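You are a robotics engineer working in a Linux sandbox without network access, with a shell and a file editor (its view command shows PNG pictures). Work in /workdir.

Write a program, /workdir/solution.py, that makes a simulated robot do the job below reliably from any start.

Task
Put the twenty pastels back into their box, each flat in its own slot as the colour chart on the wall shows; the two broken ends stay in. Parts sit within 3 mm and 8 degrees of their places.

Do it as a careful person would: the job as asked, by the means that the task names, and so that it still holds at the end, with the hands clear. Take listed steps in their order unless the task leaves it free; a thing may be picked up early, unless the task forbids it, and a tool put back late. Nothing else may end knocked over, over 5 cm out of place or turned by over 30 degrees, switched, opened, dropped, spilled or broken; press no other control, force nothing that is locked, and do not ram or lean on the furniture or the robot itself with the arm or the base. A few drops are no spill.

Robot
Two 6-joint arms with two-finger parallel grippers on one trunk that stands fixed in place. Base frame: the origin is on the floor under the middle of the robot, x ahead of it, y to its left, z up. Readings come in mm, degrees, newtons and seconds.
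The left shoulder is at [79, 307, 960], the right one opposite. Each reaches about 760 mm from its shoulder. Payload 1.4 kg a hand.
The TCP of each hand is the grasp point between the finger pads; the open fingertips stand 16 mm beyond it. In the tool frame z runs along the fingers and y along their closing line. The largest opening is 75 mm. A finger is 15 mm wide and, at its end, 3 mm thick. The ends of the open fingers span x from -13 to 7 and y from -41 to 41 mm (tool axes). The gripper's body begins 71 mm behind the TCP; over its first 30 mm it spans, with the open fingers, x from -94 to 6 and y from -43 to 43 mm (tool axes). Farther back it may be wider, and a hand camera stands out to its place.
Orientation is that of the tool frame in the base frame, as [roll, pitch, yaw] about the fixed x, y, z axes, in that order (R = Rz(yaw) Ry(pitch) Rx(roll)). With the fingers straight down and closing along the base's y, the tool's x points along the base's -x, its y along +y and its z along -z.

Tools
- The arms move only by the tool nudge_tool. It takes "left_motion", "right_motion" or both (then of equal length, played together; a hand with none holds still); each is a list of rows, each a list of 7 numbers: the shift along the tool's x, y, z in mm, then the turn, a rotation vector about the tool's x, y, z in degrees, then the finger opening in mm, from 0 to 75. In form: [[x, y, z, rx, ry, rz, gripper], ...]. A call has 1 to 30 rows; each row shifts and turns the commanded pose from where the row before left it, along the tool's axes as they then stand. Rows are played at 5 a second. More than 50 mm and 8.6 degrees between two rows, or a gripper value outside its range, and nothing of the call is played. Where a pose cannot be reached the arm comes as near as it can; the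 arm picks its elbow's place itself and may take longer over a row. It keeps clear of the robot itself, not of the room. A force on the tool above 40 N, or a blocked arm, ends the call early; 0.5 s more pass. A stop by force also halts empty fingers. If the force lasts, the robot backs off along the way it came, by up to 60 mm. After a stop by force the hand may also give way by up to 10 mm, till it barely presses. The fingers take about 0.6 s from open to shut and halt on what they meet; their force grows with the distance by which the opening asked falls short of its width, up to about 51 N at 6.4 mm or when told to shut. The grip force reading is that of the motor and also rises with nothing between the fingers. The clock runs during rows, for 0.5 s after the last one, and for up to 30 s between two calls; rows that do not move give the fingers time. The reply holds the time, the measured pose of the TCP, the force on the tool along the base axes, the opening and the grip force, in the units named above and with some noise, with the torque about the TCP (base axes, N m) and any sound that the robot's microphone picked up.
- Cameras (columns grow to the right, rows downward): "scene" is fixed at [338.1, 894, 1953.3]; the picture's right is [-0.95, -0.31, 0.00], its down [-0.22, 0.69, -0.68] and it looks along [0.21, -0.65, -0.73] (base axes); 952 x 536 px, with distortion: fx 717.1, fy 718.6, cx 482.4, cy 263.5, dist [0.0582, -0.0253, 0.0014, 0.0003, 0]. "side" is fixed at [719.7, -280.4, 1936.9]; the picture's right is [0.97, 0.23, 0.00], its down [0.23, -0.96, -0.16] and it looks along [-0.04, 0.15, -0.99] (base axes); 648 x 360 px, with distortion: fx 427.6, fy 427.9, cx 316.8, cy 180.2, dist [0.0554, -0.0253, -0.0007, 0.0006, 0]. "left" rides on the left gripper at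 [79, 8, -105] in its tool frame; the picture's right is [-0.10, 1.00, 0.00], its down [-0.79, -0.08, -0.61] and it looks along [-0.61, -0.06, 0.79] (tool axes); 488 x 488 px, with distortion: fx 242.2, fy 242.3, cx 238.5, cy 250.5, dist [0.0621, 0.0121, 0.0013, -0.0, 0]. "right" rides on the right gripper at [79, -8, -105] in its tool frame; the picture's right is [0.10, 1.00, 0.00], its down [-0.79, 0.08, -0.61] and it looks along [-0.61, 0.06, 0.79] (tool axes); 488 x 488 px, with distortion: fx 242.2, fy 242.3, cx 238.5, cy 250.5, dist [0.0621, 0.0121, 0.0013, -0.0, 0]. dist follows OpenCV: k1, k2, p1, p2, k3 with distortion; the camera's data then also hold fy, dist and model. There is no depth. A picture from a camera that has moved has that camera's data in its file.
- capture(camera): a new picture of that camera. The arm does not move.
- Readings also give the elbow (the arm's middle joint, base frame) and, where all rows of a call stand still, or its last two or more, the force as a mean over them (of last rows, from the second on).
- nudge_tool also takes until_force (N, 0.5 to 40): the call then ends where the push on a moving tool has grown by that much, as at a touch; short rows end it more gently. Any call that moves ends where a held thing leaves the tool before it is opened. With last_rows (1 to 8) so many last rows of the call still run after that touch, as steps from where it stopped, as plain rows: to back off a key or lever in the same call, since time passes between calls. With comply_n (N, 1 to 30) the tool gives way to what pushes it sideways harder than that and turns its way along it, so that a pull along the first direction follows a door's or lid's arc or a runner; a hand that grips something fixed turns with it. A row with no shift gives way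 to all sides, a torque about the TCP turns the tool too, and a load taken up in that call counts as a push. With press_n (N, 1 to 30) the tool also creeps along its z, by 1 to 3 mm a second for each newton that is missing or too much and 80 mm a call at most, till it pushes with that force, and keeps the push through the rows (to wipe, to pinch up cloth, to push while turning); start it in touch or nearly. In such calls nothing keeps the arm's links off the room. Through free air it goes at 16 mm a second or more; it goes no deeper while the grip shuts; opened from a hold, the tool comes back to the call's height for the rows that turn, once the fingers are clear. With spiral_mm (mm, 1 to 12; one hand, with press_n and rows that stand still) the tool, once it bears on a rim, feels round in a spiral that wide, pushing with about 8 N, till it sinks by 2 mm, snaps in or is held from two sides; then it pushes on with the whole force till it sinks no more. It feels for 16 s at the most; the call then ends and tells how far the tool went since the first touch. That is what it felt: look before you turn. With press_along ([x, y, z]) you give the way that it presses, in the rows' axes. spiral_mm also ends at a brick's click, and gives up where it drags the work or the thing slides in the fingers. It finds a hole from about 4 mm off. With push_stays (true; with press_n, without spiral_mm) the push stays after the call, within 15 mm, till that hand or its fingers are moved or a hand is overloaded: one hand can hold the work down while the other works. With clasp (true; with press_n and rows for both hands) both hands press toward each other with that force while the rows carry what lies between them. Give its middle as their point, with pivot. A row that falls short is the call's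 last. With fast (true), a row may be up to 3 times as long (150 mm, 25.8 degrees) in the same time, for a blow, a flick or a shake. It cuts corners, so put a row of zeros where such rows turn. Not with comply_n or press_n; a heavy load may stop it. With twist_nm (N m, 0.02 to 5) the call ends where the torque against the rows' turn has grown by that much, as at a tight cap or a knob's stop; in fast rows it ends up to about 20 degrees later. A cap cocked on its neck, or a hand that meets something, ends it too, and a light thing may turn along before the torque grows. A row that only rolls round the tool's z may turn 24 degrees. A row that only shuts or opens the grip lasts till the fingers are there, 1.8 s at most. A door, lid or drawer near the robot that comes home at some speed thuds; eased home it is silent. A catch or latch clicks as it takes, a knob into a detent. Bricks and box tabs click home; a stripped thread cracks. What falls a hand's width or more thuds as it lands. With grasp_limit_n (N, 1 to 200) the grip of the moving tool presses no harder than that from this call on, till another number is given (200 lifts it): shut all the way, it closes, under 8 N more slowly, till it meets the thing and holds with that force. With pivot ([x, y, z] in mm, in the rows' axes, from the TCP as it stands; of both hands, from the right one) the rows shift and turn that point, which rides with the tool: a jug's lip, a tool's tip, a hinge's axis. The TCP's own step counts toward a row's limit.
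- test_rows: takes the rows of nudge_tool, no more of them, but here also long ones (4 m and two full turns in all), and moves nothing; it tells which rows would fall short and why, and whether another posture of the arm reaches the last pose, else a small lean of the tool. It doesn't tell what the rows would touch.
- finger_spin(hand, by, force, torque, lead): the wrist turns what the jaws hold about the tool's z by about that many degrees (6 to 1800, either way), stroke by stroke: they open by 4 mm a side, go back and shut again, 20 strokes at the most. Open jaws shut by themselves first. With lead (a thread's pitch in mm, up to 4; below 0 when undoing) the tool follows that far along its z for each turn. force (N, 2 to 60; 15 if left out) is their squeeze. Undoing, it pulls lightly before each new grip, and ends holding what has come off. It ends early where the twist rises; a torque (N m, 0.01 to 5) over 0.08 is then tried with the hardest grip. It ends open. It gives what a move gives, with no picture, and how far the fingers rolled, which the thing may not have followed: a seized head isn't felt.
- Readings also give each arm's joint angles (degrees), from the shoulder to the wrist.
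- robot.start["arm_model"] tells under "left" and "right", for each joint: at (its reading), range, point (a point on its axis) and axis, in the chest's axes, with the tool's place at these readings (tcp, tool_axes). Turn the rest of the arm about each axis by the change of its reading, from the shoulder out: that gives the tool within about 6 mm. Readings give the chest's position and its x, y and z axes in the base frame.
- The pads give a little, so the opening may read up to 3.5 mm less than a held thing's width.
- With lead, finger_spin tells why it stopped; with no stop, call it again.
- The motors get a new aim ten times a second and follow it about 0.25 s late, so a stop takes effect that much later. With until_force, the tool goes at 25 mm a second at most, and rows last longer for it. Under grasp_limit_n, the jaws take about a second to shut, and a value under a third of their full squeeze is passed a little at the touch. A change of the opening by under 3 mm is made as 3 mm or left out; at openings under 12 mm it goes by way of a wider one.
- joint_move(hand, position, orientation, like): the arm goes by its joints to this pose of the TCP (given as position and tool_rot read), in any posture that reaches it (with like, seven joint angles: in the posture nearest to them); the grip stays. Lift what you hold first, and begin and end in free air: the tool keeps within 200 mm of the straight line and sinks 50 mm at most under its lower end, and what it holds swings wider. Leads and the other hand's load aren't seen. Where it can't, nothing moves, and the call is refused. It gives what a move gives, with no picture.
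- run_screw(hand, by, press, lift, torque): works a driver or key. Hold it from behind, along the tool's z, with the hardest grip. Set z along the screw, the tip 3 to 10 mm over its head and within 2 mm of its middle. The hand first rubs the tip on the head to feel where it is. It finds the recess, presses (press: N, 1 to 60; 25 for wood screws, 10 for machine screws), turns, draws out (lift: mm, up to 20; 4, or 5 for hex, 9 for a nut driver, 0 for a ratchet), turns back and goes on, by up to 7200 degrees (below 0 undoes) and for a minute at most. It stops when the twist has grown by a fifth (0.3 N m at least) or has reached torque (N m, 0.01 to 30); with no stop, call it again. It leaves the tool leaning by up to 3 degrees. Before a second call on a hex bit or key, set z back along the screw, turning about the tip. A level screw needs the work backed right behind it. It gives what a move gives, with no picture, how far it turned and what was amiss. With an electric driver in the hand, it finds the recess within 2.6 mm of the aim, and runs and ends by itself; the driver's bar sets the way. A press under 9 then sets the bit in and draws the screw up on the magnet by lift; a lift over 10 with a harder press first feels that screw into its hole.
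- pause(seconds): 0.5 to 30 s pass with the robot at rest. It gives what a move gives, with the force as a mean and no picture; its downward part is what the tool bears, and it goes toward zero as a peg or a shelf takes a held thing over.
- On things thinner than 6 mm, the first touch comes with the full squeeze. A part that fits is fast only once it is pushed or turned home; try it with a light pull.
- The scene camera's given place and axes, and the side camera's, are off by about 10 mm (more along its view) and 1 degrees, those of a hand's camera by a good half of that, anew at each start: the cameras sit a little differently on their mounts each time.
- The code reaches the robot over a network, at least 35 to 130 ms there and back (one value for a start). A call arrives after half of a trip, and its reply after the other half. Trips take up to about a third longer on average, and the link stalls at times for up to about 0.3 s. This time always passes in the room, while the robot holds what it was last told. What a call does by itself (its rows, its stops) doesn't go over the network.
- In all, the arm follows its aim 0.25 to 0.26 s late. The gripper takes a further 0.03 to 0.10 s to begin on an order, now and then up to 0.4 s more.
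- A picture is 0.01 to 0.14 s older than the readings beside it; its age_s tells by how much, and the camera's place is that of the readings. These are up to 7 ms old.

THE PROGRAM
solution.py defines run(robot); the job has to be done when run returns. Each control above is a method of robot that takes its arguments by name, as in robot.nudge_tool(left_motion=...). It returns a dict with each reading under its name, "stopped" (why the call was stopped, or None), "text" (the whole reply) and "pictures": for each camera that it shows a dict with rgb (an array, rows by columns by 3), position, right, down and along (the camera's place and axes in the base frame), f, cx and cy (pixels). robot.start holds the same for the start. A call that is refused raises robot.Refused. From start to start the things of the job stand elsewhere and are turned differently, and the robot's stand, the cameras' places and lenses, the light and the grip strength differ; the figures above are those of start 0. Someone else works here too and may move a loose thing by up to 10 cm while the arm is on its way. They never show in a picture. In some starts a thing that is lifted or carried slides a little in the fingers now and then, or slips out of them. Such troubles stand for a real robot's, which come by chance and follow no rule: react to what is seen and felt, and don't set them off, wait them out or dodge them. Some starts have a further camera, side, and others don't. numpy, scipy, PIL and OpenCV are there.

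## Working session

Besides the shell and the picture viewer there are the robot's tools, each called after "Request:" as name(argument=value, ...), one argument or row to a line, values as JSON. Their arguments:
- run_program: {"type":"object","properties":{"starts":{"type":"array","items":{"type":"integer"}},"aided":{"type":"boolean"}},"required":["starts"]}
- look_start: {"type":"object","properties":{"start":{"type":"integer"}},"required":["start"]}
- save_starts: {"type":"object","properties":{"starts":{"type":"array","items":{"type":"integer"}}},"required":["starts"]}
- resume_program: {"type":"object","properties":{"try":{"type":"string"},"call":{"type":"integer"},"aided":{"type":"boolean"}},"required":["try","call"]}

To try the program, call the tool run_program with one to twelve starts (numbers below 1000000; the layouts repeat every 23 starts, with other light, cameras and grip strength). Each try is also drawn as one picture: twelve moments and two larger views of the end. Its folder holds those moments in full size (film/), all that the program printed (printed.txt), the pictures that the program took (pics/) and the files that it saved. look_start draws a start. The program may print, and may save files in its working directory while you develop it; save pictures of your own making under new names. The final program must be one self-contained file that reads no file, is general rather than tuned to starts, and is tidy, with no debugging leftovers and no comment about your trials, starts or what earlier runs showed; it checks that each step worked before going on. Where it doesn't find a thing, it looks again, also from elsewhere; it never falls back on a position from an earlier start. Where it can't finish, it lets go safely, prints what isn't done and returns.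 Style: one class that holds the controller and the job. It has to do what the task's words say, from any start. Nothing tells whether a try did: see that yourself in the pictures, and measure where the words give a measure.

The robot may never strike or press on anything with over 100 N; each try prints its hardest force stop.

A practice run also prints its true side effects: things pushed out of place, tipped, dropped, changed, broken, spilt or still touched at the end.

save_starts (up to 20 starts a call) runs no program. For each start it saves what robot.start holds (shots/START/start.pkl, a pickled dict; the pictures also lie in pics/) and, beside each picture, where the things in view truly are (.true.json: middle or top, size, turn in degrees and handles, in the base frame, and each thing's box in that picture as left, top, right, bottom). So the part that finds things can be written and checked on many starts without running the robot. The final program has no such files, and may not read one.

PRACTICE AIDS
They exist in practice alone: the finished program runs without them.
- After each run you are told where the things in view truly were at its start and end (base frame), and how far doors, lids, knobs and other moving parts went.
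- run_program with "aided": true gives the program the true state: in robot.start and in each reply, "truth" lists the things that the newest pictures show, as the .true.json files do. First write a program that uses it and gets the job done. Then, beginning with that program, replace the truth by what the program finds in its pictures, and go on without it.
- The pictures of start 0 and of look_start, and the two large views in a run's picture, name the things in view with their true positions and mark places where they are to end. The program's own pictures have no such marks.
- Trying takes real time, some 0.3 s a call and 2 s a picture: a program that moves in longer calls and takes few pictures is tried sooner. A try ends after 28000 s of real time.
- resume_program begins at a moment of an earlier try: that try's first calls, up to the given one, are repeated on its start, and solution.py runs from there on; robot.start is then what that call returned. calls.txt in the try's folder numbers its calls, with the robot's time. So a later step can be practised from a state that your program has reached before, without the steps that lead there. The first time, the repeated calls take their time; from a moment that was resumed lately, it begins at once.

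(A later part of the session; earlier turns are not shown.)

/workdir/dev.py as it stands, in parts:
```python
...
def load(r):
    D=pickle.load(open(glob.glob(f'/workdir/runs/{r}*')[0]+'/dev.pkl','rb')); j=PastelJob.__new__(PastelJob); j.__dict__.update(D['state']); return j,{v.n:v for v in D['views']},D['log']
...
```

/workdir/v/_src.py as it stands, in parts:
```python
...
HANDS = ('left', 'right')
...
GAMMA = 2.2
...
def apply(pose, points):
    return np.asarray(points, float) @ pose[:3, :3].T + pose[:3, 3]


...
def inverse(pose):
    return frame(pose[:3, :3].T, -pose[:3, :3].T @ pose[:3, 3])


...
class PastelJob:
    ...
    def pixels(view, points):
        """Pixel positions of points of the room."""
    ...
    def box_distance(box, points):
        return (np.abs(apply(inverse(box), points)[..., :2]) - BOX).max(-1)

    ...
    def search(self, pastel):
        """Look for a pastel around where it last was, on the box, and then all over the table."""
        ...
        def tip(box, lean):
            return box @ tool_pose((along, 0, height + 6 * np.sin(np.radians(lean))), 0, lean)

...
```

```bash
cd /workdir; cat t70.py; echo ------; cat t74.py; echo ------; cat t76.py; echo ------; cat t79.py; echo -----; cat pr.sh; echo ----; cat x8.py; ls runs | tail -22
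```

```text
import re,sys,glob
for d in sorted(glob.glob('runs/%s*'%sys.argv[1])):
    L=open(d+'/printed.txt').read().split('\n'); print('==',d)
    cur=None
    for l in L:
        m=re.match(r'\[(\d+) \d+s\] +(.*)',l)
        if not m: continue
        n,t=m.groups()
        T=re.search(r'T z=(-?\d+) tilt=(\S+)',t); T=f'{int(T[1])-760}/{float(T[2]):.0f}' if T else '?'
        if t.startswith('INSERT'):
            if cur: print(cur)
            a=t.split(); cur=f'{n:>4} {" ".join(a[1:-3])[:9]:9} {a[-3][0]}{a[-2]:>3}'
        elif t.startswith('dip') : 
            o=re.search(r'off \[(.*?)\]',t)[1].split(); last=f' d({float(o[0]):.1f},{float(o[1]):.1f},{float(o[2]):.1f}) {T}'; cur+='.'
        elif t.startswith('press'):
            mid=re.search(r'mid (\S+)',t)[1]; cur+=last+f' P{float(mid):.1f} {T}'
        elif t.startswith('shove from'):
            a=t.split(); cur+=f' |S({float(a[2]):.1f},{float(a[3]):.0f},{float(a[4]):.1f}){a[5][0]}{a[6]} {T}'
        elif t.startswith('PAT'):
            h=re.search(r'(\d+\.\d+) \d',t)[1]; cur+=f' pat{float(h):.1f} {T}'
    print(cur)
------
from dev import *
for run in sys.argv[1:]:
  j,V,L=load(run); R={'left':[],'right':[]}
  for n,v in V.items():
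    if not v.held or j.box_distance(v.box,v.tip[:3,3])>0: continue
    p=j.pastels[v.held[0]]
    if p.colour[2]<-0.3 or p.size<45: continue
    P=v.tip@v.held[1]; s=np.sign((inverse(P)@v.pose)[0,3]); light=((v.rgb/255.)**2.2).sum(2)
    offs=np.arange(-2.5,2.51,.05); out=[]
    for xs in (np.arange(17,22.1,.5),np.arange(10,15.1,.5)):
        e=[]
        for side in (-1,1):
            pts=np.array([[(s*x,side*(5+o),5) for x in xs] for o in offs]); w=j.pixels(v,apply(P,pts))
            prof=map_coordinates(light,w[...,::-1].T,order=3).mean(0); g=-gaussian_filter1d(prof,4,order=1); e.append(offs[g.argmax()])
        ty=np.sign(v.held[1][1,1]); out+=[(e[1]-e[0])/2*ty,e[0]+e[1]]
    R[v.arm.hand].append(out)
  for h,r in R.items():
    if r: print(run,h,len(r),'off20,w20,off12,w12',np.median(r,0),np.std(r,0))
------
from dev import *
# dataset of (view, box, pastel, truth state) for views with the camera on the robot's side of the box and an empty hand
out=[]
for run in sys.argv[1:]:
    j,V,L=load(run); last={}
    for n,v in V.items():
        for t in v.truth or []: last[t['name'][:-7]]=t
        if v.box is None or v.held or j.box_distance(v.box,v.tip[:3,3])>0 or v.width>5: continue
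        for q,h in zip(j.pastels,v.homes): q.home=h
        box=j.fit_box([v],v.box)
        if box is None: continue
        v.tones=None
        out.append(Record(run=run,view=v,box=box,truth={t['name'][:-7]:t for t in v.truth or []},share=j.share))
pickle.dump(out,open('v/shove_views.pkl','wb')); print(len(out))
------
from dev import *
D=pickle.load(open('v/shove_views.pkl','rb')); j=PastelJob.__new__(PastelJob); mkp(j)
for p in j.pastels: p.size=min(p.slot_length-1.4,p.length+5); p.worn=p.name=='black'
def edges(view,box,p):
    eye=apply(inverse(box),view.pose[:3,3]); slope=(p.slot[0]+5-eye[0])/(eye[2]-FOAM)
    xs=np.arange(0,15.1,.25); out=[]; light=(view.rgb/255.)**2.2
    for side in (-1,1):
        ys=np.sign(p.slot[1])*side*p.size*np.linspace(.05,.35,14)*(0.6 if p.worn else 1)
        w=j.pixels(view,apply(box,np.stack(np.broadcast_arrays(p.slot[0]+xs[:,None],p.slot[1]+ys,FOAM),-1)))[...,::-1].T
        prof=np.stack([map_coordinates(light[...,k],w,order=1).mean(0) for k in range(3)],1)
        g=np.linalg.norm(gaussian_filter1d(prof,2,order=1,axis=0),axis=1)*4/np.linalg.norm(prof[4:40].mean(0))
        k=10+g[10:50].argmax()
        out.append((xs[k],g[k],map_coordinates(view.clear,w[:,:,:40],order=0).mean()))
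    return slope,out
R={}
for d in D:
  for p in j.pastels:
    t=d.truth.get(p.name); tip=apply(inverse(d.box),d.view.tip[:3,3])
    if not t or abs(tip[0]-p.slot[0])>26 or t['centre'][2]<0: continue
    z=t['centre'][2]-760; st='empty' if z<8 else 'seated' if z<12 else 'ramp' if t['tilt']<15 and z<18 else 'rolled' if z<19 else 'high'
    slope,o=edges(d.view,d.box,p)
    if min(o[0][2],o[1][2])<1: continue
    R.setdefault(st,[]).append((slope,o[0][0],o[1][0],o[0][1],o[1][1],p.name,d.run[-3:],d.view.n))
for st,r in R.items():
    A=np.array([x[:5] for x in r]); print(st,len(r),*[np.percentile(A[:,k],[0,5,50,95,100]).round(2).tolist() for k in range(1,5)])
    for x in r:
        ok=max(abs(x[1]-5.3),abs(x[2]-5.3))<1
        if st!='empty' and ok!=(st=='seated') or st=='rolled': print('     ',np.array(x[:5]),*x[5:],'!!'*int(ok!=(st=='seated')))
-----
#!/bin/bash
grep -v "settle" runs/$1*/printed.txt | grep -v "^\.\.\." | sed -e 's/ rot .* w / w /' -e 's/ [0-9]*s\]/]/' | cut -c1-110
----

LIMIT=330
def seen(j,arm,entry,what):
    v=j.look(arm); b=j.fit_box([v],j.box); p=arm.held.pastel if arm.held else j.cur
    T=[t for t in j.robot.truth if t['name']==p.name+' pastel']; T=T and (*map(int,T[0]['centre']),T[0]['yaw'],T[0]['tilt'],T[0]['foot_top_z'][0]-760)
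    if b is None: return j.say('  SEEN',what,'nofit',T)
    P=inverse(b)@v.tip@j.hold; off=apply(P@inverse(entry.pose),entry.point)-entry.point
    j.say('  SEEN',what,'off',off,'mid',P[:3,3]-(*p.slot,0),'rot',np.degrees(turn_of(P[:3,:3]@entry.pose[:3,:3].T)),'box',apply(inverse(j.box),b[:3,3]),T)
def enter(self, arm):
        pastel, grasp = arm.held.pastel, arm.held.grasp
        self.cur=pastel
        hold = self.hold = arm.held.pose @ flat(0, 0, grasp.turn, 0)
        entry = self.find_entry(self.box, pastel, arm, grasp.lean, -3)
        self.say('INSERT', pastel.name, arm.hand, grasp.lean, entry.merit)
        over, presses = raised(entry.pose @ inverse(hold), 16), 0
        self.travel(arm, self.box @ raised(over, 20))
        for _ in range(7):
            self.settle(arm, self.box @ over)
            self.check_hold(arm)
            self.track_box(self.look(arm))
            height = self.dip(arm, entry, hold) if apart(arm.tip, self.box @ over) < 7 else None
            if height is not None:
                seen(self,arm,entry,'dip')
                self.push(arm, [raised(arm.tip, part * min(-9 - height, -2)) for part in (0.3, 0.6, 1)], 3)
                self.rep(arm, entry, 'press')
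                seen(self,arm,entry,'press')
                if apply(inverse(self.box) @ arm.tip, hold[:3, 3])[2] < FOAM + 3.1 - 0.6 * presses:
                    self.play(arm,[arm.q]*2)
                    seen(self,arm,entry,'relaxed')
                    self.fingers(arm, 16)
                    seen(self,arm,entry,'open')
                    arm.held, pastel.pose, pastel.misses = None, self.on_slot(pastel), []
                    self.rise(arm, FOAM + 30)
                    seen(self,arm,entry,'risen')
                    return
                self.rise(arm, over[2, 3] + 10)
                presses += 1
            if presses == 2:
                break
        raise Mishap(f'the {pastel.name} pastel does not go into its slot')
def insert(self,arm):
    p=arm.held.pastel; self.enter(arm); p.home=True
Dev.enter=enter; Dev.insert=insert
def experiment(j):
    for a in j.arms: j.jump(a,a.q)
    j.fill_box()
012_start109
013_start109
014_start109
015_start112
015_start113
015_start114
015_start115
015_start116
015_start117
016_start114
017_start114
018_start114
019_start114
020_start118
020_start119
020_start120
020_start121
020_start122
020_start123
021_start122
022_start122
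023_start122
```

View /workdir/start0/pics/000_scene.png

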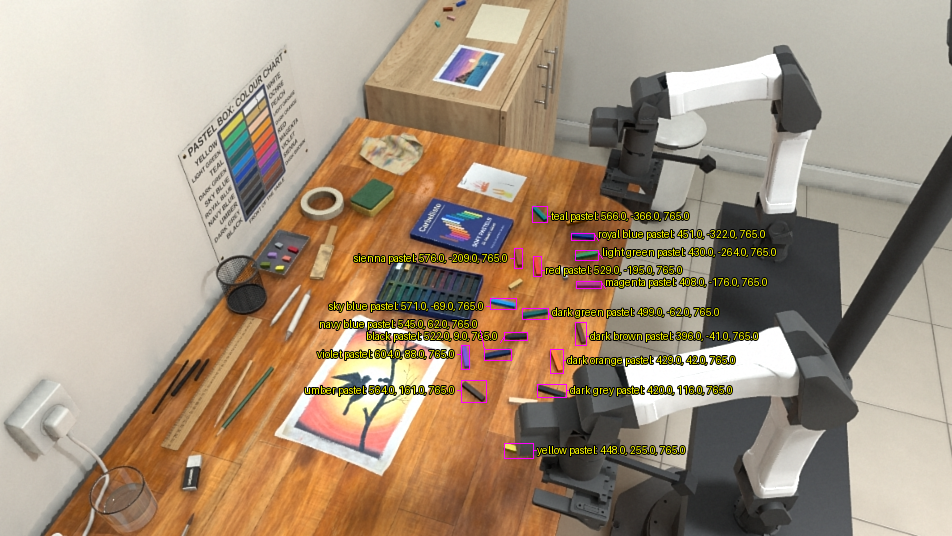

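```bash
cd /workdir; python3 t70.py 020_start122; python3 t70.py 020_start123 | head -30; python3 t79.py | cut -c1-160
```

```text
== runs/020_start122
 176 magenta   r  0. d(-1.2,-1.2,-3.1) 23/10 P16.7 19/10 |S(-0.1,15,3.7)r0 20/34 pat18.0 17/44 |S(1.1,15,2.8)r0 17/44 pat17.7 17/44
 243 sienna    r  0... d(-0.5,1.1,-2.6) 24/10 P15.0 17/10 |S(0.6,15,2.1)r0 16/11 pat15.0 11/0
 270 red       r  0.. d(0.2,-0.4,-2.9) 24/9 P14.7 17/9 |S(0.2,15,3.2)r0 16/11 pat15.2 11/0
 299 dark brow r  0. d(-0.3,-0.5,-2.8) 23/10 P16.1 17/10 |S(0.4,16,4.7)r0 16/11 pat15.0 11/0
 324 sky blue  r  0. d(0.0,1.5,-2.1) 24/10 P14.8 16/10 |S(0.4,15,4.2)r0 16/10 pat15.1 11/0
 347 navy blue r  0. d(0.9,-0.3,-1.7) 25/9 P16.8 19/9 |S(0.3,16,3.0)r0 20/31 pat18.8 17/43 |S(-0.3,16,3.5)r0 17/43 pat18.6 17/43
 387 light ora r  0. d(0.1,0.3,-2.2) ? P15.2 ? |S(0.8,17,3.8)r0 ? pat15.5 ?
 414 white     r  0. d(-0.1,0.5,-1.9) ? P16.0 ? |S(1.9,17,4.9)r12 ? pat14.9 ?
 471 violet    r 22. d(-0.6,-0.5,-4.1) 23/10 P15.7 18/10 |S(0.2,16,3.5)r0 20/31 pat17.5 17/41 |S(1.3,17,3.2)r0 17/41 pat17.8 17/42
 538 light gre r  0. d(0.1,-0.2,-1.8) 23/9 P15.5 17/10 |S(1.8,16,4.6)r6 16/10 pat15.5 11/0
 561 teal      r  0. d(-0.5,-0.1,-4.0) 22/9 P16.1 18/9 |S(0.5,16,3.7)r0 20/27 pat19.8 17/40 |S(0.2,15,4.3)r0 17/40 pat19.1 17/41
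 682 peach     r 22
 700 umber     r  0. d(-0.6,-0.9,-2.1) 24/10 P17.1 19/10 |S(-0.2,17,2.2)r0 17/11 pat19.9 16/10 |S(-0.3,16,2.3)r0 16/10 pat14.9 11/0
 732 royal blu r  0. d(0.1,1.4,-1.5) 24/9 P15.3 17/9 |S(-0.6,16,3.5)r0 16/11 pat15.1 11/0
 755 dark gree r  0. d(-0.4,1.2,-0.9) 25/9 P14.9 16/10 |S(0.7,16,3.7)r0 16/10 pat15.0 11/0
 976 yellow    r 28. d(0.3,0.9,-1.0) 26/10 P14.2 17/10 |S(2.0,15,3.2)r12 16/11 pat15.0 11/0
1001 dark grey l 15. d(-1.0,1.1,-2.0) 24/9 P17.1 18/9 |S(1.2,13,2.4)l24 20/34 pat15.7 17/41
1026 black     l  0. d(0.8,0.2,-2.8) 23/11 P17.0 18/11 |S(1.5,17,6.5)l24 17/38 pat17.4 17/37 |S(2.4,16,5.7)l24 17/37 pat17.9 17/38
== runs/020_start123
 180 violet    l  8. d(-0.6,-1.3,-1.9) 22/10 P16.4 16/11 |S(-0.5,15,3.0)l0 16/11 pat15.7 11/0
 205 dark oran l 15. d(-0.6,-1.6,-1.6) 23/9 P15.9 16/10 |S(1.2,15,3.6)l6 16/10 pat15.7 11/0
 228 ochre     l 28. d(-0.8,0.4,-2.9) ? P16.2 ? |S(2.8,16,6.2)l18 ? pat15.8 ?
 251 magenta   l  8. d(-0.4,-1.1,-3.1) 21/10 P16.4 17/10 |S(0.8,17,3.2)l0 16/11 pat15.5 11/0
 275 dark gree l  0.. d(-0.3,1.3,-1.8) 23/9 P17.1 18/8 |S(1.8,16,5.3)l6 16/10 pat15.2 11/0
 302 dark grey l  0. d(-0.8,-1.0,-2.9) 21/10 P17.4 17/11 |S(0.5,16,3.6)l0 17/11 pat15.2 11/0
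 325 sky blue  l  0. d(-0.4,0.1,-2.4) 22/9 P16.8 17/10 |S(0.3,16,2.6)l0 16/11 pat15.4 11/0
 348 umber     l  0. d(-0.5,0.2,-2.0) 23/9 P18.0 18/9 |S(-0.3,16,3.5)l0 16/11 pat15.1 11/0
 374 yellow    l  0... d(0.1,-1.9,-0.3) 25/10 P19.4 21/3. d(0.6,-0.7,-1.4) 25/2 P19.4 21/2
 403 black     l  0. d(-0.3,0.5,-2.9) 22/11 P15.1 15/11 |S(0.5,18,4.2)l0 11/0 pat15.4 11/0
 442 teal      r 28... d(-0.3,-1.3,-3.3) 23/10 P15.1 16/11 |S(2.8,15,6.1)r18 16/11 pat14.9 11/0
 469 light ora r  0. d(-1.0,-0.4,-2.6) ? P16.0 ? |S(2.2,16,4.3)r12 ? pat15.2 ?
 492 red       r  0. d(-0.6,0.4,-3.3) 22/9 P16.4 17/10 |S(0.3,17,2.4)r0 16/11 pat15.0 11/0
 515 white     r  0. d(-0.9,-0.4,-1.3) ? P17.5 ? |S(1.6,17,6.4)r24 ? pat20.1 ? |S(1.7,16,5.0)r24 ? pat20.5 ?
 566 navy blue r  8. d(0.2,-0.5,-1.8) 23/9 P15.7 16/10 |S(0.8,15,3.3)r0 16/11 pat14.7 11/0
 591 royal blu r  8. d(1.1,1.2,-0.1) 25/9 P17.7 18/9 |S(-0.9,16,3.5)r0 17/50 pat18.6 17/49 |S(1.0,16,4.6)r0 17/49 pat18.4 17/48
 725 sienna    r  0. d(-0.9,-1.0,-2.6) 23/10 P15.4 16/10 |S(0.7,15,2.8)r0 16/10 pat14.9 11/0
 748 peach     r  0.. d(-0.5,-0.6,-5.0) ? P15.6 ? |S(0.5,16,2.5)r12 ? pat15.8 ?
 773 dark brow r  0. d(-0.5,-0.2,-1.9) 24/10 P15.8 17/10 |S(0.2,16,3.8)r0 16/11 pat14.9 11/0
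 892 light gre l  0. d(0.2,-0.8,-0.2) 26/10 P17.7 18/9 |S(2.1,18,7.2)l12 20/28 pat17.0 17/38
 915 yellow    l  0.. d(-0.1,0.1,-0.9) 24/9 P15.3 16/10 |S(3.2,19,9.4)l18 16/10 pat15.3 11/0
1033 white     r  8
1145 white     r  8
empty 114 [2.5, 5.0, 5.25, 12.25, 12.25] [2.5, 5.0, 5.25, 5.5, 12.25] [0.47, 0.74, 0.92, 1.44, 7.27] [0.49, 0.64, 0.9, 1.26, 3.63]
ramp 47 [2.5, 8.25, 9.25, 11.68, 12.25] [6.0, 6.0, 6.5, 7.75, 8.25] [0.12, 0.22, 0.34, 0.43, 0.44] [0.2, 0.25, 0.43, 0.57, 0.59]
seated 98 [4.5, 4.5, 5.0, 5.5, 12.25] [4.5, 4.5, 5.0, 5.5, 12.25] [0.17, 0.26, 0.7, 0.91, 1.0] [0.19, 0.29, 0.67, 0.92, 1.01]
      [  1.47   6.25   6.50   0.28   0.26] umber 122 1013 !!
      [  0.45  12.25  12.25   0.46   0.35] navy blue 123 603 !!
      [  0.45  12.25  12.25   0.46   0.34] navy blue 123 612 !!
high 13 [6.0, 6.0, 9.5, 12.25, 12.25] [6.0, 6.15, 9.25, 11.8, 12.25] [0.03, 0.08, 0.4, 0.66, 0.66] [0.11, 0.12, 0.43, 0.71, 0.72]
      [  0.57   6.00   6.25   0.65   0.70] magenta 122 188 !!
      [  0.57   6.00   6.00   0.66   0.72] violet 122 483 !!
rolled 23 [3.5, 4.05, 7.0, 12.25, 12.25] [3.5, 3.78, 7.0, 11.48, 12.25] [0.22, 0.23, 0.35, 0.66, 0.76] [0.17, 0.2, 0.37, 0.71, 0.76]
      [  0.57   8.00   5.00   0.34   0.37] sky blue 119 492 
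      [  0.44   4.00   4.00   0.56   0.52] sky blue 119 527 
      [  0.55   8.00   8.00   0.40   0.55] magenta 119 565 
      [  0.56   7.75   7.75   0.39   0.51] violet 119 686 
      [  0.93   7.75   7.50   0.67   0.72] sky blue 119 820 
      [  0.61   5.75   5.75   0.37   0.38] black 120 326 !!
      [  0.62   6.00   5.75   0.38   0.39] black 120 335 !!
      [  0.43   8.25   3.50   0.25   0.23] black 120 400 
      [  0.56   5.25  10.50   0.34   0.20] black 120 630 
      [  0.58   7.75   7.50   0.43   0.50] magenta 122 197 
      [  0.58   5.00   5.25   0.25   0.22] navy blue 122 368 !!
      [  0.58   7.00   7.00   0.40   0.47] violet 122 492 
      [  0.59   5.00   8.50   0.28   0.28] teal 122 582 
      [  0.74   6.75   7.00   0.22   0.24] navy blue 122 712 
      [  0.73   6.75   6.75   0.25   0.26] navy blue 122 721 
      [  0.44   3.50   3.75   0.62   0.46] navy blue 122 744 
      [  1.43  12.25  10.75   0.23   0.17] dark grey 122 1038 
      [  1.24  12.25  11.25   0.23   0.32] black 122 1038 
      [  1.47  12.25  12.25   0.25   0.23] dark grey 122 1047 
      [  1.28  11.50  11.50   0.42   0.43] black 122 1047 
      [  0.58   4.50   5.00   0.32   0.25] royal blue 123 603 !!
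      [  0.57   4.50   4.75   0.35   0.26] royal blue 123 612 !!
      [  0.77   7.25   7.50   0.76   0.76] light green 123 930 
```

```bash
cd /workdir; cat x9.py; grep -v "^\.\.\." runs/023_start122/printed.txt | grep -v settle | cut -c1-150 | head -50; cat t85.py
```

```text
LIMIT=420
def experiment(j):
    for a in j.arms: j.jump(a,a.q)
    arm=j.arms[1]
    def rows(*o,**k):
        t=j.robot.last['time_s']; r=j.robot.nudge_tool(right_motion=[[0,0,0,0,0,0,x] for x in o],**k); j.note(arm,r); arm.opening=o[-1]
        if r['stopped'] or r.get('heard'): raise Mishap('broke')
        return f"{arm.width}/{arm.grip:.0f}"+(f"({r['time_s']-t:.1f})" if len(o)==1 else '')
    for X in (7.2,8.6):
        print('empty',X,[(rows(26),rows(*[X]*n))[1] for n in (1,1,1,5,5,5)])
    names=iter(['sienna','red','dark brown','teal','light green','magenta','navy blue','sky blue'])
    def new():
        p=next(p for p in j.pastels if p.name==name) if (name:=next(names)) else 0
        g=Record(arm=arm,turn=0,lean=0,roll=0)
        if j.grasp_ease(p.pose,g)<2: g.turn=180
        j.approach(p,g); goal=j.grasp_pose(p.pose,g); j.settle(arm,goal); j.play(arm,[arm.q]*2); print('new',name,arm.tip[:3,3]-goal[:3,3])
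    new()
    for pre,seq,lim,N in ((26,[7.2],200,7),(26,[8.2],200,7),(13.5,[7.2],200,7),(13.5,[8.2],200,7),(26,[7.2]*5,200,5),(26,[6.0],7,7),(26,[0],7,7),(14,[7.0],12,7)):
        out=[]
        for _ in range(N):
            try:
                rows(26,grasp_limit_n=lim)
                if pre!=26: rows(pre)
                a=rows(*seq); b=rows(seq[-1],seq[-1],seq[-1]); out.append(a+('' if abs(float(a.split('/')[1].split('(')[0])-arm.grip)<2 else '>'+b))
            except Mishap:
                out.append('BROKE'); rows(26); j.jump(arm,arm.q); j.rise(arm,60); new()
        print(pre,seq[0],len(seq),lim,*out)
empty 7.2 ['7.8/0(1.0)', '7.5/0(1.0)', '7.0/0(1.0)', '8.2/0', '6.2/0', '6.4/0']
empty 8.6 ['8.8/0(1.0)', '7.7/0(1.0)', '9.3/0(1.0)', '8.6/0', '9.3/0', '8.6/0']
new sienna [1.68 1.53 0.95]
26 7.2 1 200 9.3/20(1.5) 9.4/15(1.0) 9.3/20(1.5) 9.4/15(1.0) 9.3/21(1.5) 9.4/15(1.0) 9.3/20(1.5)
26 8.2 1 200 9.1/31(1.0) 9.8/8(1.0) 9.4/12(1.0) 9.1/30(1.2) 9.8/7(1.0) 9.4/12(1.0) 9.1/30(1.3)
13.5 7.2 1 200 9.4/17(0.8) 9.3/20(1.6) 9.4/15(1.2) 9.3/20(1.5) 9.4/15(1.0) 9.3/20(1.5) 9.4/15(0.8)
13.5 8.2 1 200 9.1/30(0.8) 9.8/8(1.0) 9.4/11(0.8) 9.1/29(1.0) 9.8/8(1.0) 9.4/11(1.0) 9.1/29(1.2)
26 7.2 5 200 9.4/17 9.3/20 9.4/15 9.3/21 9.4/15
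[323 0s] HEARD crash
new red [-1.05 -0.33 -1.46]
26 6.0 1 7 9.1/23(2.0) 9.1/25(2.0) BROKE 9.1/30(2.0) 9.1/26(2.0) 9.1/26(2.0) 9.1/26(2.0)
26 0 1 7 9.1/25(2.0) 9.1/26(2.0) 9.1/26(2.0) 9.1/44(1.9)>9.8/7 9.1/29(2.0) 9.1/26(2.0) 9.8/7(2.6)
14 7.0 1 12 9.3/21(1.1) 9.8/8(1.0) 9.3/21(0.8) 9.4/15(1.2) 9.4/13(1.1) 9.4/13(1.2) 9.6/10(1.0)
from dev import *
for run in sys.argv[1:]:
    j,V,L=load(run)
    for h in HANDS:
        prev=75; out=[]
        for n,name,k,r in L:
            rows=k.get(h+'_motion')
            if rows:
                o=[round(x[6],1) for x in rows]
                if o[-1]!=prev or len(set(o))>1:
                    out.append(f"[{r[h+'_gripper_force']:.0f}]" if o[-1]==7.2 else f"{o[-1]:.0f}:{r[h+'_gripper_width']-o[-1]:+.1f}" if o[-1] and len(out)<26 and 'v' in os.environ else '0' if not o[-1] else '')
                prev=o[-1]
        print(run[-3:],h,' '.join(filter(None,out)))
```

```bash
cd /workdir; cat > t86.py <<'E'
from dev import *
for run in sys.argv[1:]:
    j,V,L=load(run)
    for h in HANDS:
        seq=[];cur=None;last0=None;pre=[]
        for n,name,k,r in L:
            rows=k.get(h+'_motion')
            if rows:
                o=round(rows[-1][6],1)
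                if o==7.2:
                    if cur is None: cur=[]; seq.append((n,pre[-3:],cur))
                    cur.append((r[h+'_gripper_width'],r[h+'_gripper_force']))
                else:
                    cur=None
                    w=r[h+'_gripper_width']
                    if not pre or pre[-1][0]!=o: pre.append([o,w])
                    else: pre[-1][1]=w
        print(run[-3:],h)
        for n,pre,c in seq[:14]:
            c=np.array(c); print('  ',n,' '.join(f'{o:.0f}>{w:.1f}' for o,w in pre),'| w',c[0,0],c[-1,0],'f %.0f %.0f max %.0f'%(c[0,1],c[-1,1],c[:,1].max()))
E
python3 t86.py 020_start119 020_start122
```

```text
119 left
   711 75>75.0 30>29.6 | w 9.0 9.0 f 36 37 max 37
   748 30>29.6 25>25.0 30>29.9 | w 9.0 9.1 f 35 35 max 35
   771 16>16.2 0>0.0 30>30.1 | w 9.0 9.0 f 37 38 max 38
   807 16>16.0 0>0.0 30>30.1 | w 9.0 9.0 f 36 35 max 36
   830 16>15.8 0>0.0 30>30.1 | w 9.0 7.7 f 35 0 max 36
119 right
   81 75>75.0 30>30.2 | w 9.4 9.4 f 16 16 max 16
   95 30>30.2 25>25.4 30>30.4 | w 9.4 9.4 f 17 17 max 18
   112 30>30.4 25>25.4 30>30.4 | w 9.0 9.0 f 36 36 max 36
   126 30>30.4 25>25.0 30>30.1 | w 9.0 9.0 f 34 35 max 35
   140 30>30.1 25>25.0 30>30.1 | w 9.3 9.1 f 33 33 max 33
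   153 30>30.1 25>25.3 30>30.2 | w 9.1 9.1 f 16 16 max 16
   179 64>64.0 75>75.0 30>30.2 | w 9.4 9.4 f 16 16 max 17
   206 16>16.3 0>0.0 30>30.1 | w 9.0 9.0 f 35 34 max 35
   240 16>15.8 0>0.0 30>30.1 | w 9.0 9.0 f 35 34 max 35
   279 16>15.8 0>0.0 21>21.0 | w 8.6 8.8 f 34 34 max 34
   292 21>21.0 25>24.8 30>29.8 | w 9.0 9.0 f 36 36 max 36
   315 16>16.0 0>0.0 30>30.1 | w 9.0 9.0 f 35 34 max 35
   338 16>15.8 0>0.0 30>30.1 | w 9.1 9.1 f 34 34 max 34
   361 16>16.2 0>0.0 30>30.1 | w 9.0 9.0 f 36 35 max 36
122 left
   666 30>30.2 75>75.0 30>30.6 | w 9.1 9.1 f 32 32 max 33
   1000 25>25.1 75>74.9 30>30.2 | w 9.1 9.3 f 14 14 max 14
   1025 16>16.2 0>0.0 30>30.1 | w 9.1 9.1 f 31 31 max 32
122 right
   81 75>75.0 30>30.4 | w 9.1 9.1 f 32 33 max 33
   98 30>30.4 25>25.1 30>30.1 | w 9.1 9.1 f 31 32 max 32
   115 30>30.1 25>25.1 30>30.1 | w 9.0 9.0 f 32 32 max 32
   130 30>30.1 25>25.0 30>29.9 | w 9.0 9.0 f 32 32 max 32
   149 30>29.9 25>25.0 30>30.1 | w 9.0 9.0 f 32 31 max 32
   175 64>63.7 75>74.7 30>29.9 | w 9.1 9.1 f 33 32 max 33
   207 16>16.2 0>0.0 21>21.0 | w 7.5 7.5 f 0 0 max 0
   232 21>21.0 75>75.0 21>20.6 | w 6.7 6.7 f 0 0 max 0
   242 75>75.0 21>20.6 30>29.8 | w 9.1 9.1 f 33 33 max 34
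   269 16>16.2 0>0.0 30>30.1 | w 9.1 9.1 f 31 32 max 32
   298 16>16.2 0>0.0 30>30.1 | w 9.1 9.1 f 33 32 max 33
   323 16>16.2 0>0.0 30>30.1 | w 9.1 9.1 f 32 32 max 32
   346 16>16.2 0>0.0 30>30.1 | w 9.1 9.1 f 33 32 max 33
   378 16>16.2 0>0.0 21>21.4 | w 7.5 7.5 f 0 0 max 0
```

```bash
cd /workdir
cat > t87.py <<'E'
from dev import *
for d in sorted(glob.glob('runs/015*')+glob.glob('runs/020*')):
    if not os.path.exists(d+'/dev.pkl'): continue
    try: L=pickle.load(open(d+'/dev.pkl','rb'))['log']
    except Exception as e: print(d,'bad'); continue
    last={}; tcp=[]; out=[]
    for n,name,k,r in L:
        if name!='capture':
            tcp.append((n,np.array([r['left_position'],r['right_position']])))
            if r.get('stopped'): out.append(f"{n}:{r['stopped'][:50]}")
        for t in r.get('truth') or []:
            c=np.array(t['centre'],float)
            if t['name'] in last:
                m,c0=last[t['name']]
                if np.linalg.norm(c-c0)>8:
                    near=min([np.linalg.norm(p-c0,axis=1).min() for a,p in tcp if m-3<=a<=n] or [999])
                    if near>45 and c0[2]<768: out.append(f"{t['name']} {m}-{n} moved {np.round(c-c0)} near {near:.0f}")
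            last[t['name']]=(n,c)
    print(d[5:],*out,sep=' | ')
E
python3 t87.py | cut -c1-400
```

```text
015_start112
015_start113 | navy blue pastel 377-402 moved [  1.00  11.00   0.00] near 110
015_start114
015_start115
015_start116
015_start117
020_start119 | 575:stopped in row 3 (right hand): the held thing left | 839:stopped in row 5 (left hand): the held thing left 
020_start120
020_start122 | 207:stopped in row 3 (right hand): the held thing left | 502:stopped in row 4 (right hand): the held thing left | 594:stopped in row 3 (right hand): the held thing left
020_start123
```

```bash
cd /workdir; cat > t88.py <<'E'
from dev import *
def edge(j,view,pose,points,way,offsets):
    where=j.pixels(view,apply(pose,np.asarray(points,float)+offsets[:,None,None]*way))[...,::-1].T
    light=(view.rgb/np.float32(255))**GAMMA
    prof=np.stack([map_coordinates(light[...,k],where,order=1).mean(0) for k in range(3)],1)
    st=np.linalg.norm(gaussian_filter1d(prof,0.5/(offsets[1]-offsets[0]),order=1,axis=0),axis=1)
    return offsets[st.argmax()], st.max()/(offsets[1]-offsets[0])/np.linalg.norm(prof.mean(0))
for run in sys.argv[1:]:
  j,V,L=load(run); R={'left':[],'right':[]}; seen=set()
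  for n,v in V.items():
    if not v.held or j.box_distance(v.box,v.tip[:3,3])>0: continue
    p=j.pastels[v.held[0]]
    P=v.tip@v.held[1]; s=np.sign((inverse(P)@v.pose)[0,3]); ty=np.sign(v.held[1][1,1])
    o=np.arange(-2.5,2.51,.1); xs=np.linspace(p.size/2-12,p.size/2-5,12)
    a,b=[edge(j,v,P,[(s*x,side*5,5) for x in xs],np.array([0,side,0]),o) for side in (-1,1)]
    e=edge(j,v,P,[(s*p.size/2,y,-5) for y in np.linspace(-3,3,7)],np.array([s,0,0]),np.arange(-9,9,.2))
    e2=edge(j,v,P,[(s*p.size/2,y,5) for y in np.linspace(-3,3,7)],np.array([s,0,0]),np.arange(-9,9,.2))
    R[v.arm.hand].append((p.name,(b[0]-a[0])/2*ty,a[0]+b[0],min(a[1],b[1]),e[0],e2[0],e[1]))
  for h,r in R.items():
    d={}
    for x in r: d.setdefault(x[0],x)
    print(run[-3:],h,' | '.join(f'{x[0][:8]} {x[1]:.2f} w{x[2]:.1f} c{x[3]:.1f} e{x[4]:.1f}/{x[5]:.1f}' for x in d.values()))
E
python3 t88.py 020_start122 020_start123 020_start119
```

```text
122 left dark gre -0.60 w-0.4 c0.1 e-8.0/1.0 | black 0.80 w1.6 c1.0 e-5.0/0.4
122 right magenta 0.55 w0.1 c0.9 e-4.6/-0.2 | sienna 0.40 w0.0 c0.9 e-3.8/0.8 | red 0.45 w0.1 c0.9 e-5.0/-0.4 | dark bro 0.45 w-0.1 c0.6 e-3.4/1.2 | sky blue 0.50 w-0.2 c0.8 e-0.6/-0.0 | navy blu 0.60 w-0.4 c0.4 e8.0/-0.2 | light or 0.30 w0.2 c1.0 e-3.6/0.8 | white 0.25 w0.1 c1.0 e-5.2/0.2 | violet 0.35 w1.5 c0.3 e-1.8/8.0 | light gr 0.10 w0.2 c1.0 e-3.8/0.4 | teal 0.45 w-0.1 c0.8 e-4.6/-0.0 | peach 0.05 w1.1 c1.0 e-0.8/8.2 | umber 0.60 w-0.4 c0.5 e-3.6/1.0 | royal bl 0.35 w-0.3 c0.8 e6.2/1.0 | dark gre 0.55 w-0.5 c0.5 e8.4/5.2 | yellow 0.00 w0.8 c0.8 e-0.0/1.2
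123 left violet -0.10 w-0.2 c0.8 e-0.6/4.8 | dark ora -0.10 w-0.2 c0.8 e-1.2/6.2 | ochre -0.35 w-0.1 c0.9 e-0.6/-0.4 | magenta -0.05 w-0.1 c0.9 e0.6/6.2 | dark gre -0.05 w-0.3 c0.4 e-5.2/-1.4 | dark gre 0.05 w-0.5 c0.4 e-4.0/-0.2 | sky blue -0.05 w-0.3 c0.8 e-3.6/0.4 | umber -0.10 w-0.2 c0.6 e-3.8/-0.0 | yellow 0.00 w0.2 c1.1 e-1.6/2.2 | black -0.25 w-1.1 c0.5 e-1.8/-0.0 | light gr -0.15 w0.1 c0.6 e-3.6/0.6
123 right teal 0.20 w0.2 c0.5 e-3.2/-1.6 | light or 0.10 w0.0 c0.8 e-4.2/0.4 | red -0.00 w0.0 c0.8 e-5.2/-0.6 | white -0.00 w0.0 c1.2 e-0.6/4.4 | navy blu 0.20 w-0.8 c0.3 e-5.8/1.0 | royal bl 0.15 w-0.3 c0.8 e-5.8/1.0 | sienna 0.05 w-0.1 c0.7 e-1.8/2.8 | peach 0.05 w-0.1 c0.9 e-4.0/0.6 | dark bro 0.05 w0.1 c0.4 e-4.2/0.6
119 left yellow -0.10 w0.2 c0.8 e-8.4/-0.0 | umber -0.40 w-0.4 c0.5 e-3.8/0.6 | navy blu 0.55 w1.3 c0.6 e-5.6/-1.2 | dark gre -0.35 w-0.3 c0.6 e-6.6/-0.2 | black 0.75 w0.9 c0.7 e-5.6/-0.4
119 right dark ora -0.15 w0.3 c0.8 e-4.0/0.4 | dark bro 0.20 w-0.2 c0.4 e-4.8/-0.2 | white 0.10 w0.2 c0.9 e-4.6/0.6 | ochre 0.10 w0.2 c0.8 e-3.2/1.6 | sienna 0.05 w-0.3 c0.6 e-2.6/1.6 | red 0.00 w0.2 c0.8 e-3.4/1.0 | teal 0.15 w-0.1 c0.7 e-3.8/0.8 | dark gre 0.20 w-0.6 c0.5 e-3.8/0.6 | royal bl 0.15 w-0.3 c0.8 e8.2/-0.4 | peach -0.05 w0.5 c0.9 e-4.0/0.6 | sky blue 0.20 w-0.2 c0.8 e-3.4/1.0 | light or 0.20 w0.2 c0.9 e-5.4/-0.8 | magenta -0.30 w1.4 c0.7 e-2.2/-3.4 | light gr 0.10 w0.0 c0.7 e-6.6/-0.0 | violet 0.20 w-0.2 c0.6 e-4.0/0.6
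```

```bash
cd /workdir; cat > t89.py <<'E'
import re,sys,glob,numpy as np
R=[]
for d in sorted(glob.glob('runs/%s*'%sys.argv[1])):
    if not glob.glob(d+'/printed.txt'): continue
    L=open(d+'/printed.txt').read().split('\n')
    for l in L:
        m=re.match(r'\[(\d+) \d+s\] +(.*)',l)
        if not m: continue
        n,t=m.groups(); T=re.search(r'T z=(-?\d+) tilt=(\S+)',t)
        v=lambda k:[float(x) for x in re.search(k+r' \[(.*?)\]',t)[1].split()]
        if t.startswith('INSERT'): a=t.split(); name=' '.join(a[1:-3]); hand=a[-3][0]; p=None
        elif t.startswith('dip'): dp=v('off')+v('rot')
        elif t.startswith('press'): p=v('off')+v('rot')
        elif t.startswith('shove from') and p and T:
            R.append((int(T[1])-760>17 or float(T[2])>20,d[-3:],name,hand,dp,p)); p=None
for bad in (True,False):
    r=[x for x in R if x[0]==bad]; print('bad' if bad else 'good',len(r))
    if bad:
        for x in r: print('  ',*x[1:4],np.round(x[4],1),np.round(x[5],1))
    print(' rms',np.sqrt((np.array([x[4]+x[5] for x in r])**2).mean(0)).round(2))
E
python3 t89.py 020
```

```text
bad 24
   118 red r [-1.  -1.  -2.5  0.1  0.2  0. ] [-0.9 -1.5 -7.5  0.2 -0.1 -0. ]
   118 teal r [ 0.8 -1.1 -0.8  0.1  0.   0.2] [ 1.2 -1.4 -7.2  0.1 -0.1  0.1]
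   118 royal blue r [-0.9  1.  -0.8 -0.1 -0.2  0. ] [-0.6  0.7 -7.   0.  -0.3 -0.1]
   118 sky blue r [ 0.6 -0.4 -1.6 -0.  -0.   0. ] [ 1.2 -0.7 -7.4  0.1 -0.2  0. ]
   118 navy blue l [-0.2 -0.6 -1.7 -0.2 -0.1 -0.2] [ 0.  -0.3 -8.2 -0.1 -0.1 -0.2]
   118 umber l [ 0.8 -0.8 -0.7 -0.2 -0.2  0. ] [ 1.  -1.5 -7.6 -0.3 -0.3  0.1]
   119 red r [-0.3  0.  -1.6 -0.1  0.1  0. ] [-0.3 -0.8 -7.2 -0.1 -0.1 -0. ]
   119 sky blue r [-0.  -0.6 -1.6  0.4 -0.1  0. ] [ 0.7 -0.8 -7.1  0.4 -0.1  0. ]
   119 magenta r [-1.  -1.6 -3.5 -0.1  0.8 -0.1] [-0.9 -2.1 -8.6 -0.1  0.9 -0.3]
   119 violet r [-1.1 -1.3 -2.8 -0.2  0.5 -0.2] [-1.  -2.1 -8.  -0.1  0.2 -0.2]
   119 navy blue l [ 0.2  0.6 -1.5 -0.2 -0.2  0.2] [ 0.8  1.3 -7.4 -0.2 -0.2  0.3]
   120 black l [-1.1  1.  -3.4  0.5  0.3 -0.1] [-1.2  0.8 -6.3  0.3  0.3 -0.1]
   120 umber l [-0.1  1.5 -2.7  0.4 -0.   0.2] [ 0.3  2.  -8.6  0.4 -0.2  0.1]
   121 violet r [-0.8 -1.  -2.6 -0.3  0.2 -0.1] [-0.9 -1.9 -7.3 -0.2  0.  -0.2]
   121 dark brown r [-0.4 -0.9 -2.6 -0.2  0.6  0. ] [-0.2 -1.1 -6.7 -0.1  0.5 -0.1]
   121 dark green l [-1.1 -1.4 -3.4 -0.1 -0.  -0.1] [-0.2 -1.8 -9.5 -0.3 -0.3 -0.2]
   122 magenta r [-1.2 -1.2 -3.1 -0.2  0.2 -0. ] [-1.5 -1.6 -8.4 -0.2  0.2 -0. ]
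   122 navy blue r [ 0.9 -0.4 -1.7  0.  -0.1  0.2] [ 1.6 -0.6 -8.2  0.1 -0.2  0.1]
   122 violet r [-0.6 -0.5 -4.1  0.3 -0.1 -0. ] [-0.5 -1.2 -9.6  0.3 -0.1 -0.2]
   122 teal r [-0.5 -0.1 -4.   0.1  0.  -0.1] [-0.5 -0.1 -8.9  0.2 -0.1 -0.1]
   122 dark grey l [-1.   1.1 -2.   0.2  0.2  0.1] [-0.2  1.8 -8.   0.1  0.   0.2]
   122 black l [ 0.8  0.2 -2.8 -0.  -0.1 -0.1] [ 1.7  0.  -8.1 -0.1 -0.2 -0. ]
   123 royal blue r [ 1.1  1.2 -0.2  0.5 -0.4 -0.1] [ 2.   0.9 -7.1  0.7 -0.5 -0.2]
   123 light green l [ 0.2 -0.8 -0.2 -0.2 -0.4 -0.3] [ 1.  -0.6 -7.5 -0.2 -0.6 -0.4]
 rms [0.8  0.95 2.43 0.23 0.28 0.12 0.99 1.3  7.84 0.24 0.31 0.15]
good 59
 rms [0.51 0.81 2.27 0.18 0.2  0.14 0.63 1.14 8.96 0.2  0.26 0.15]
```

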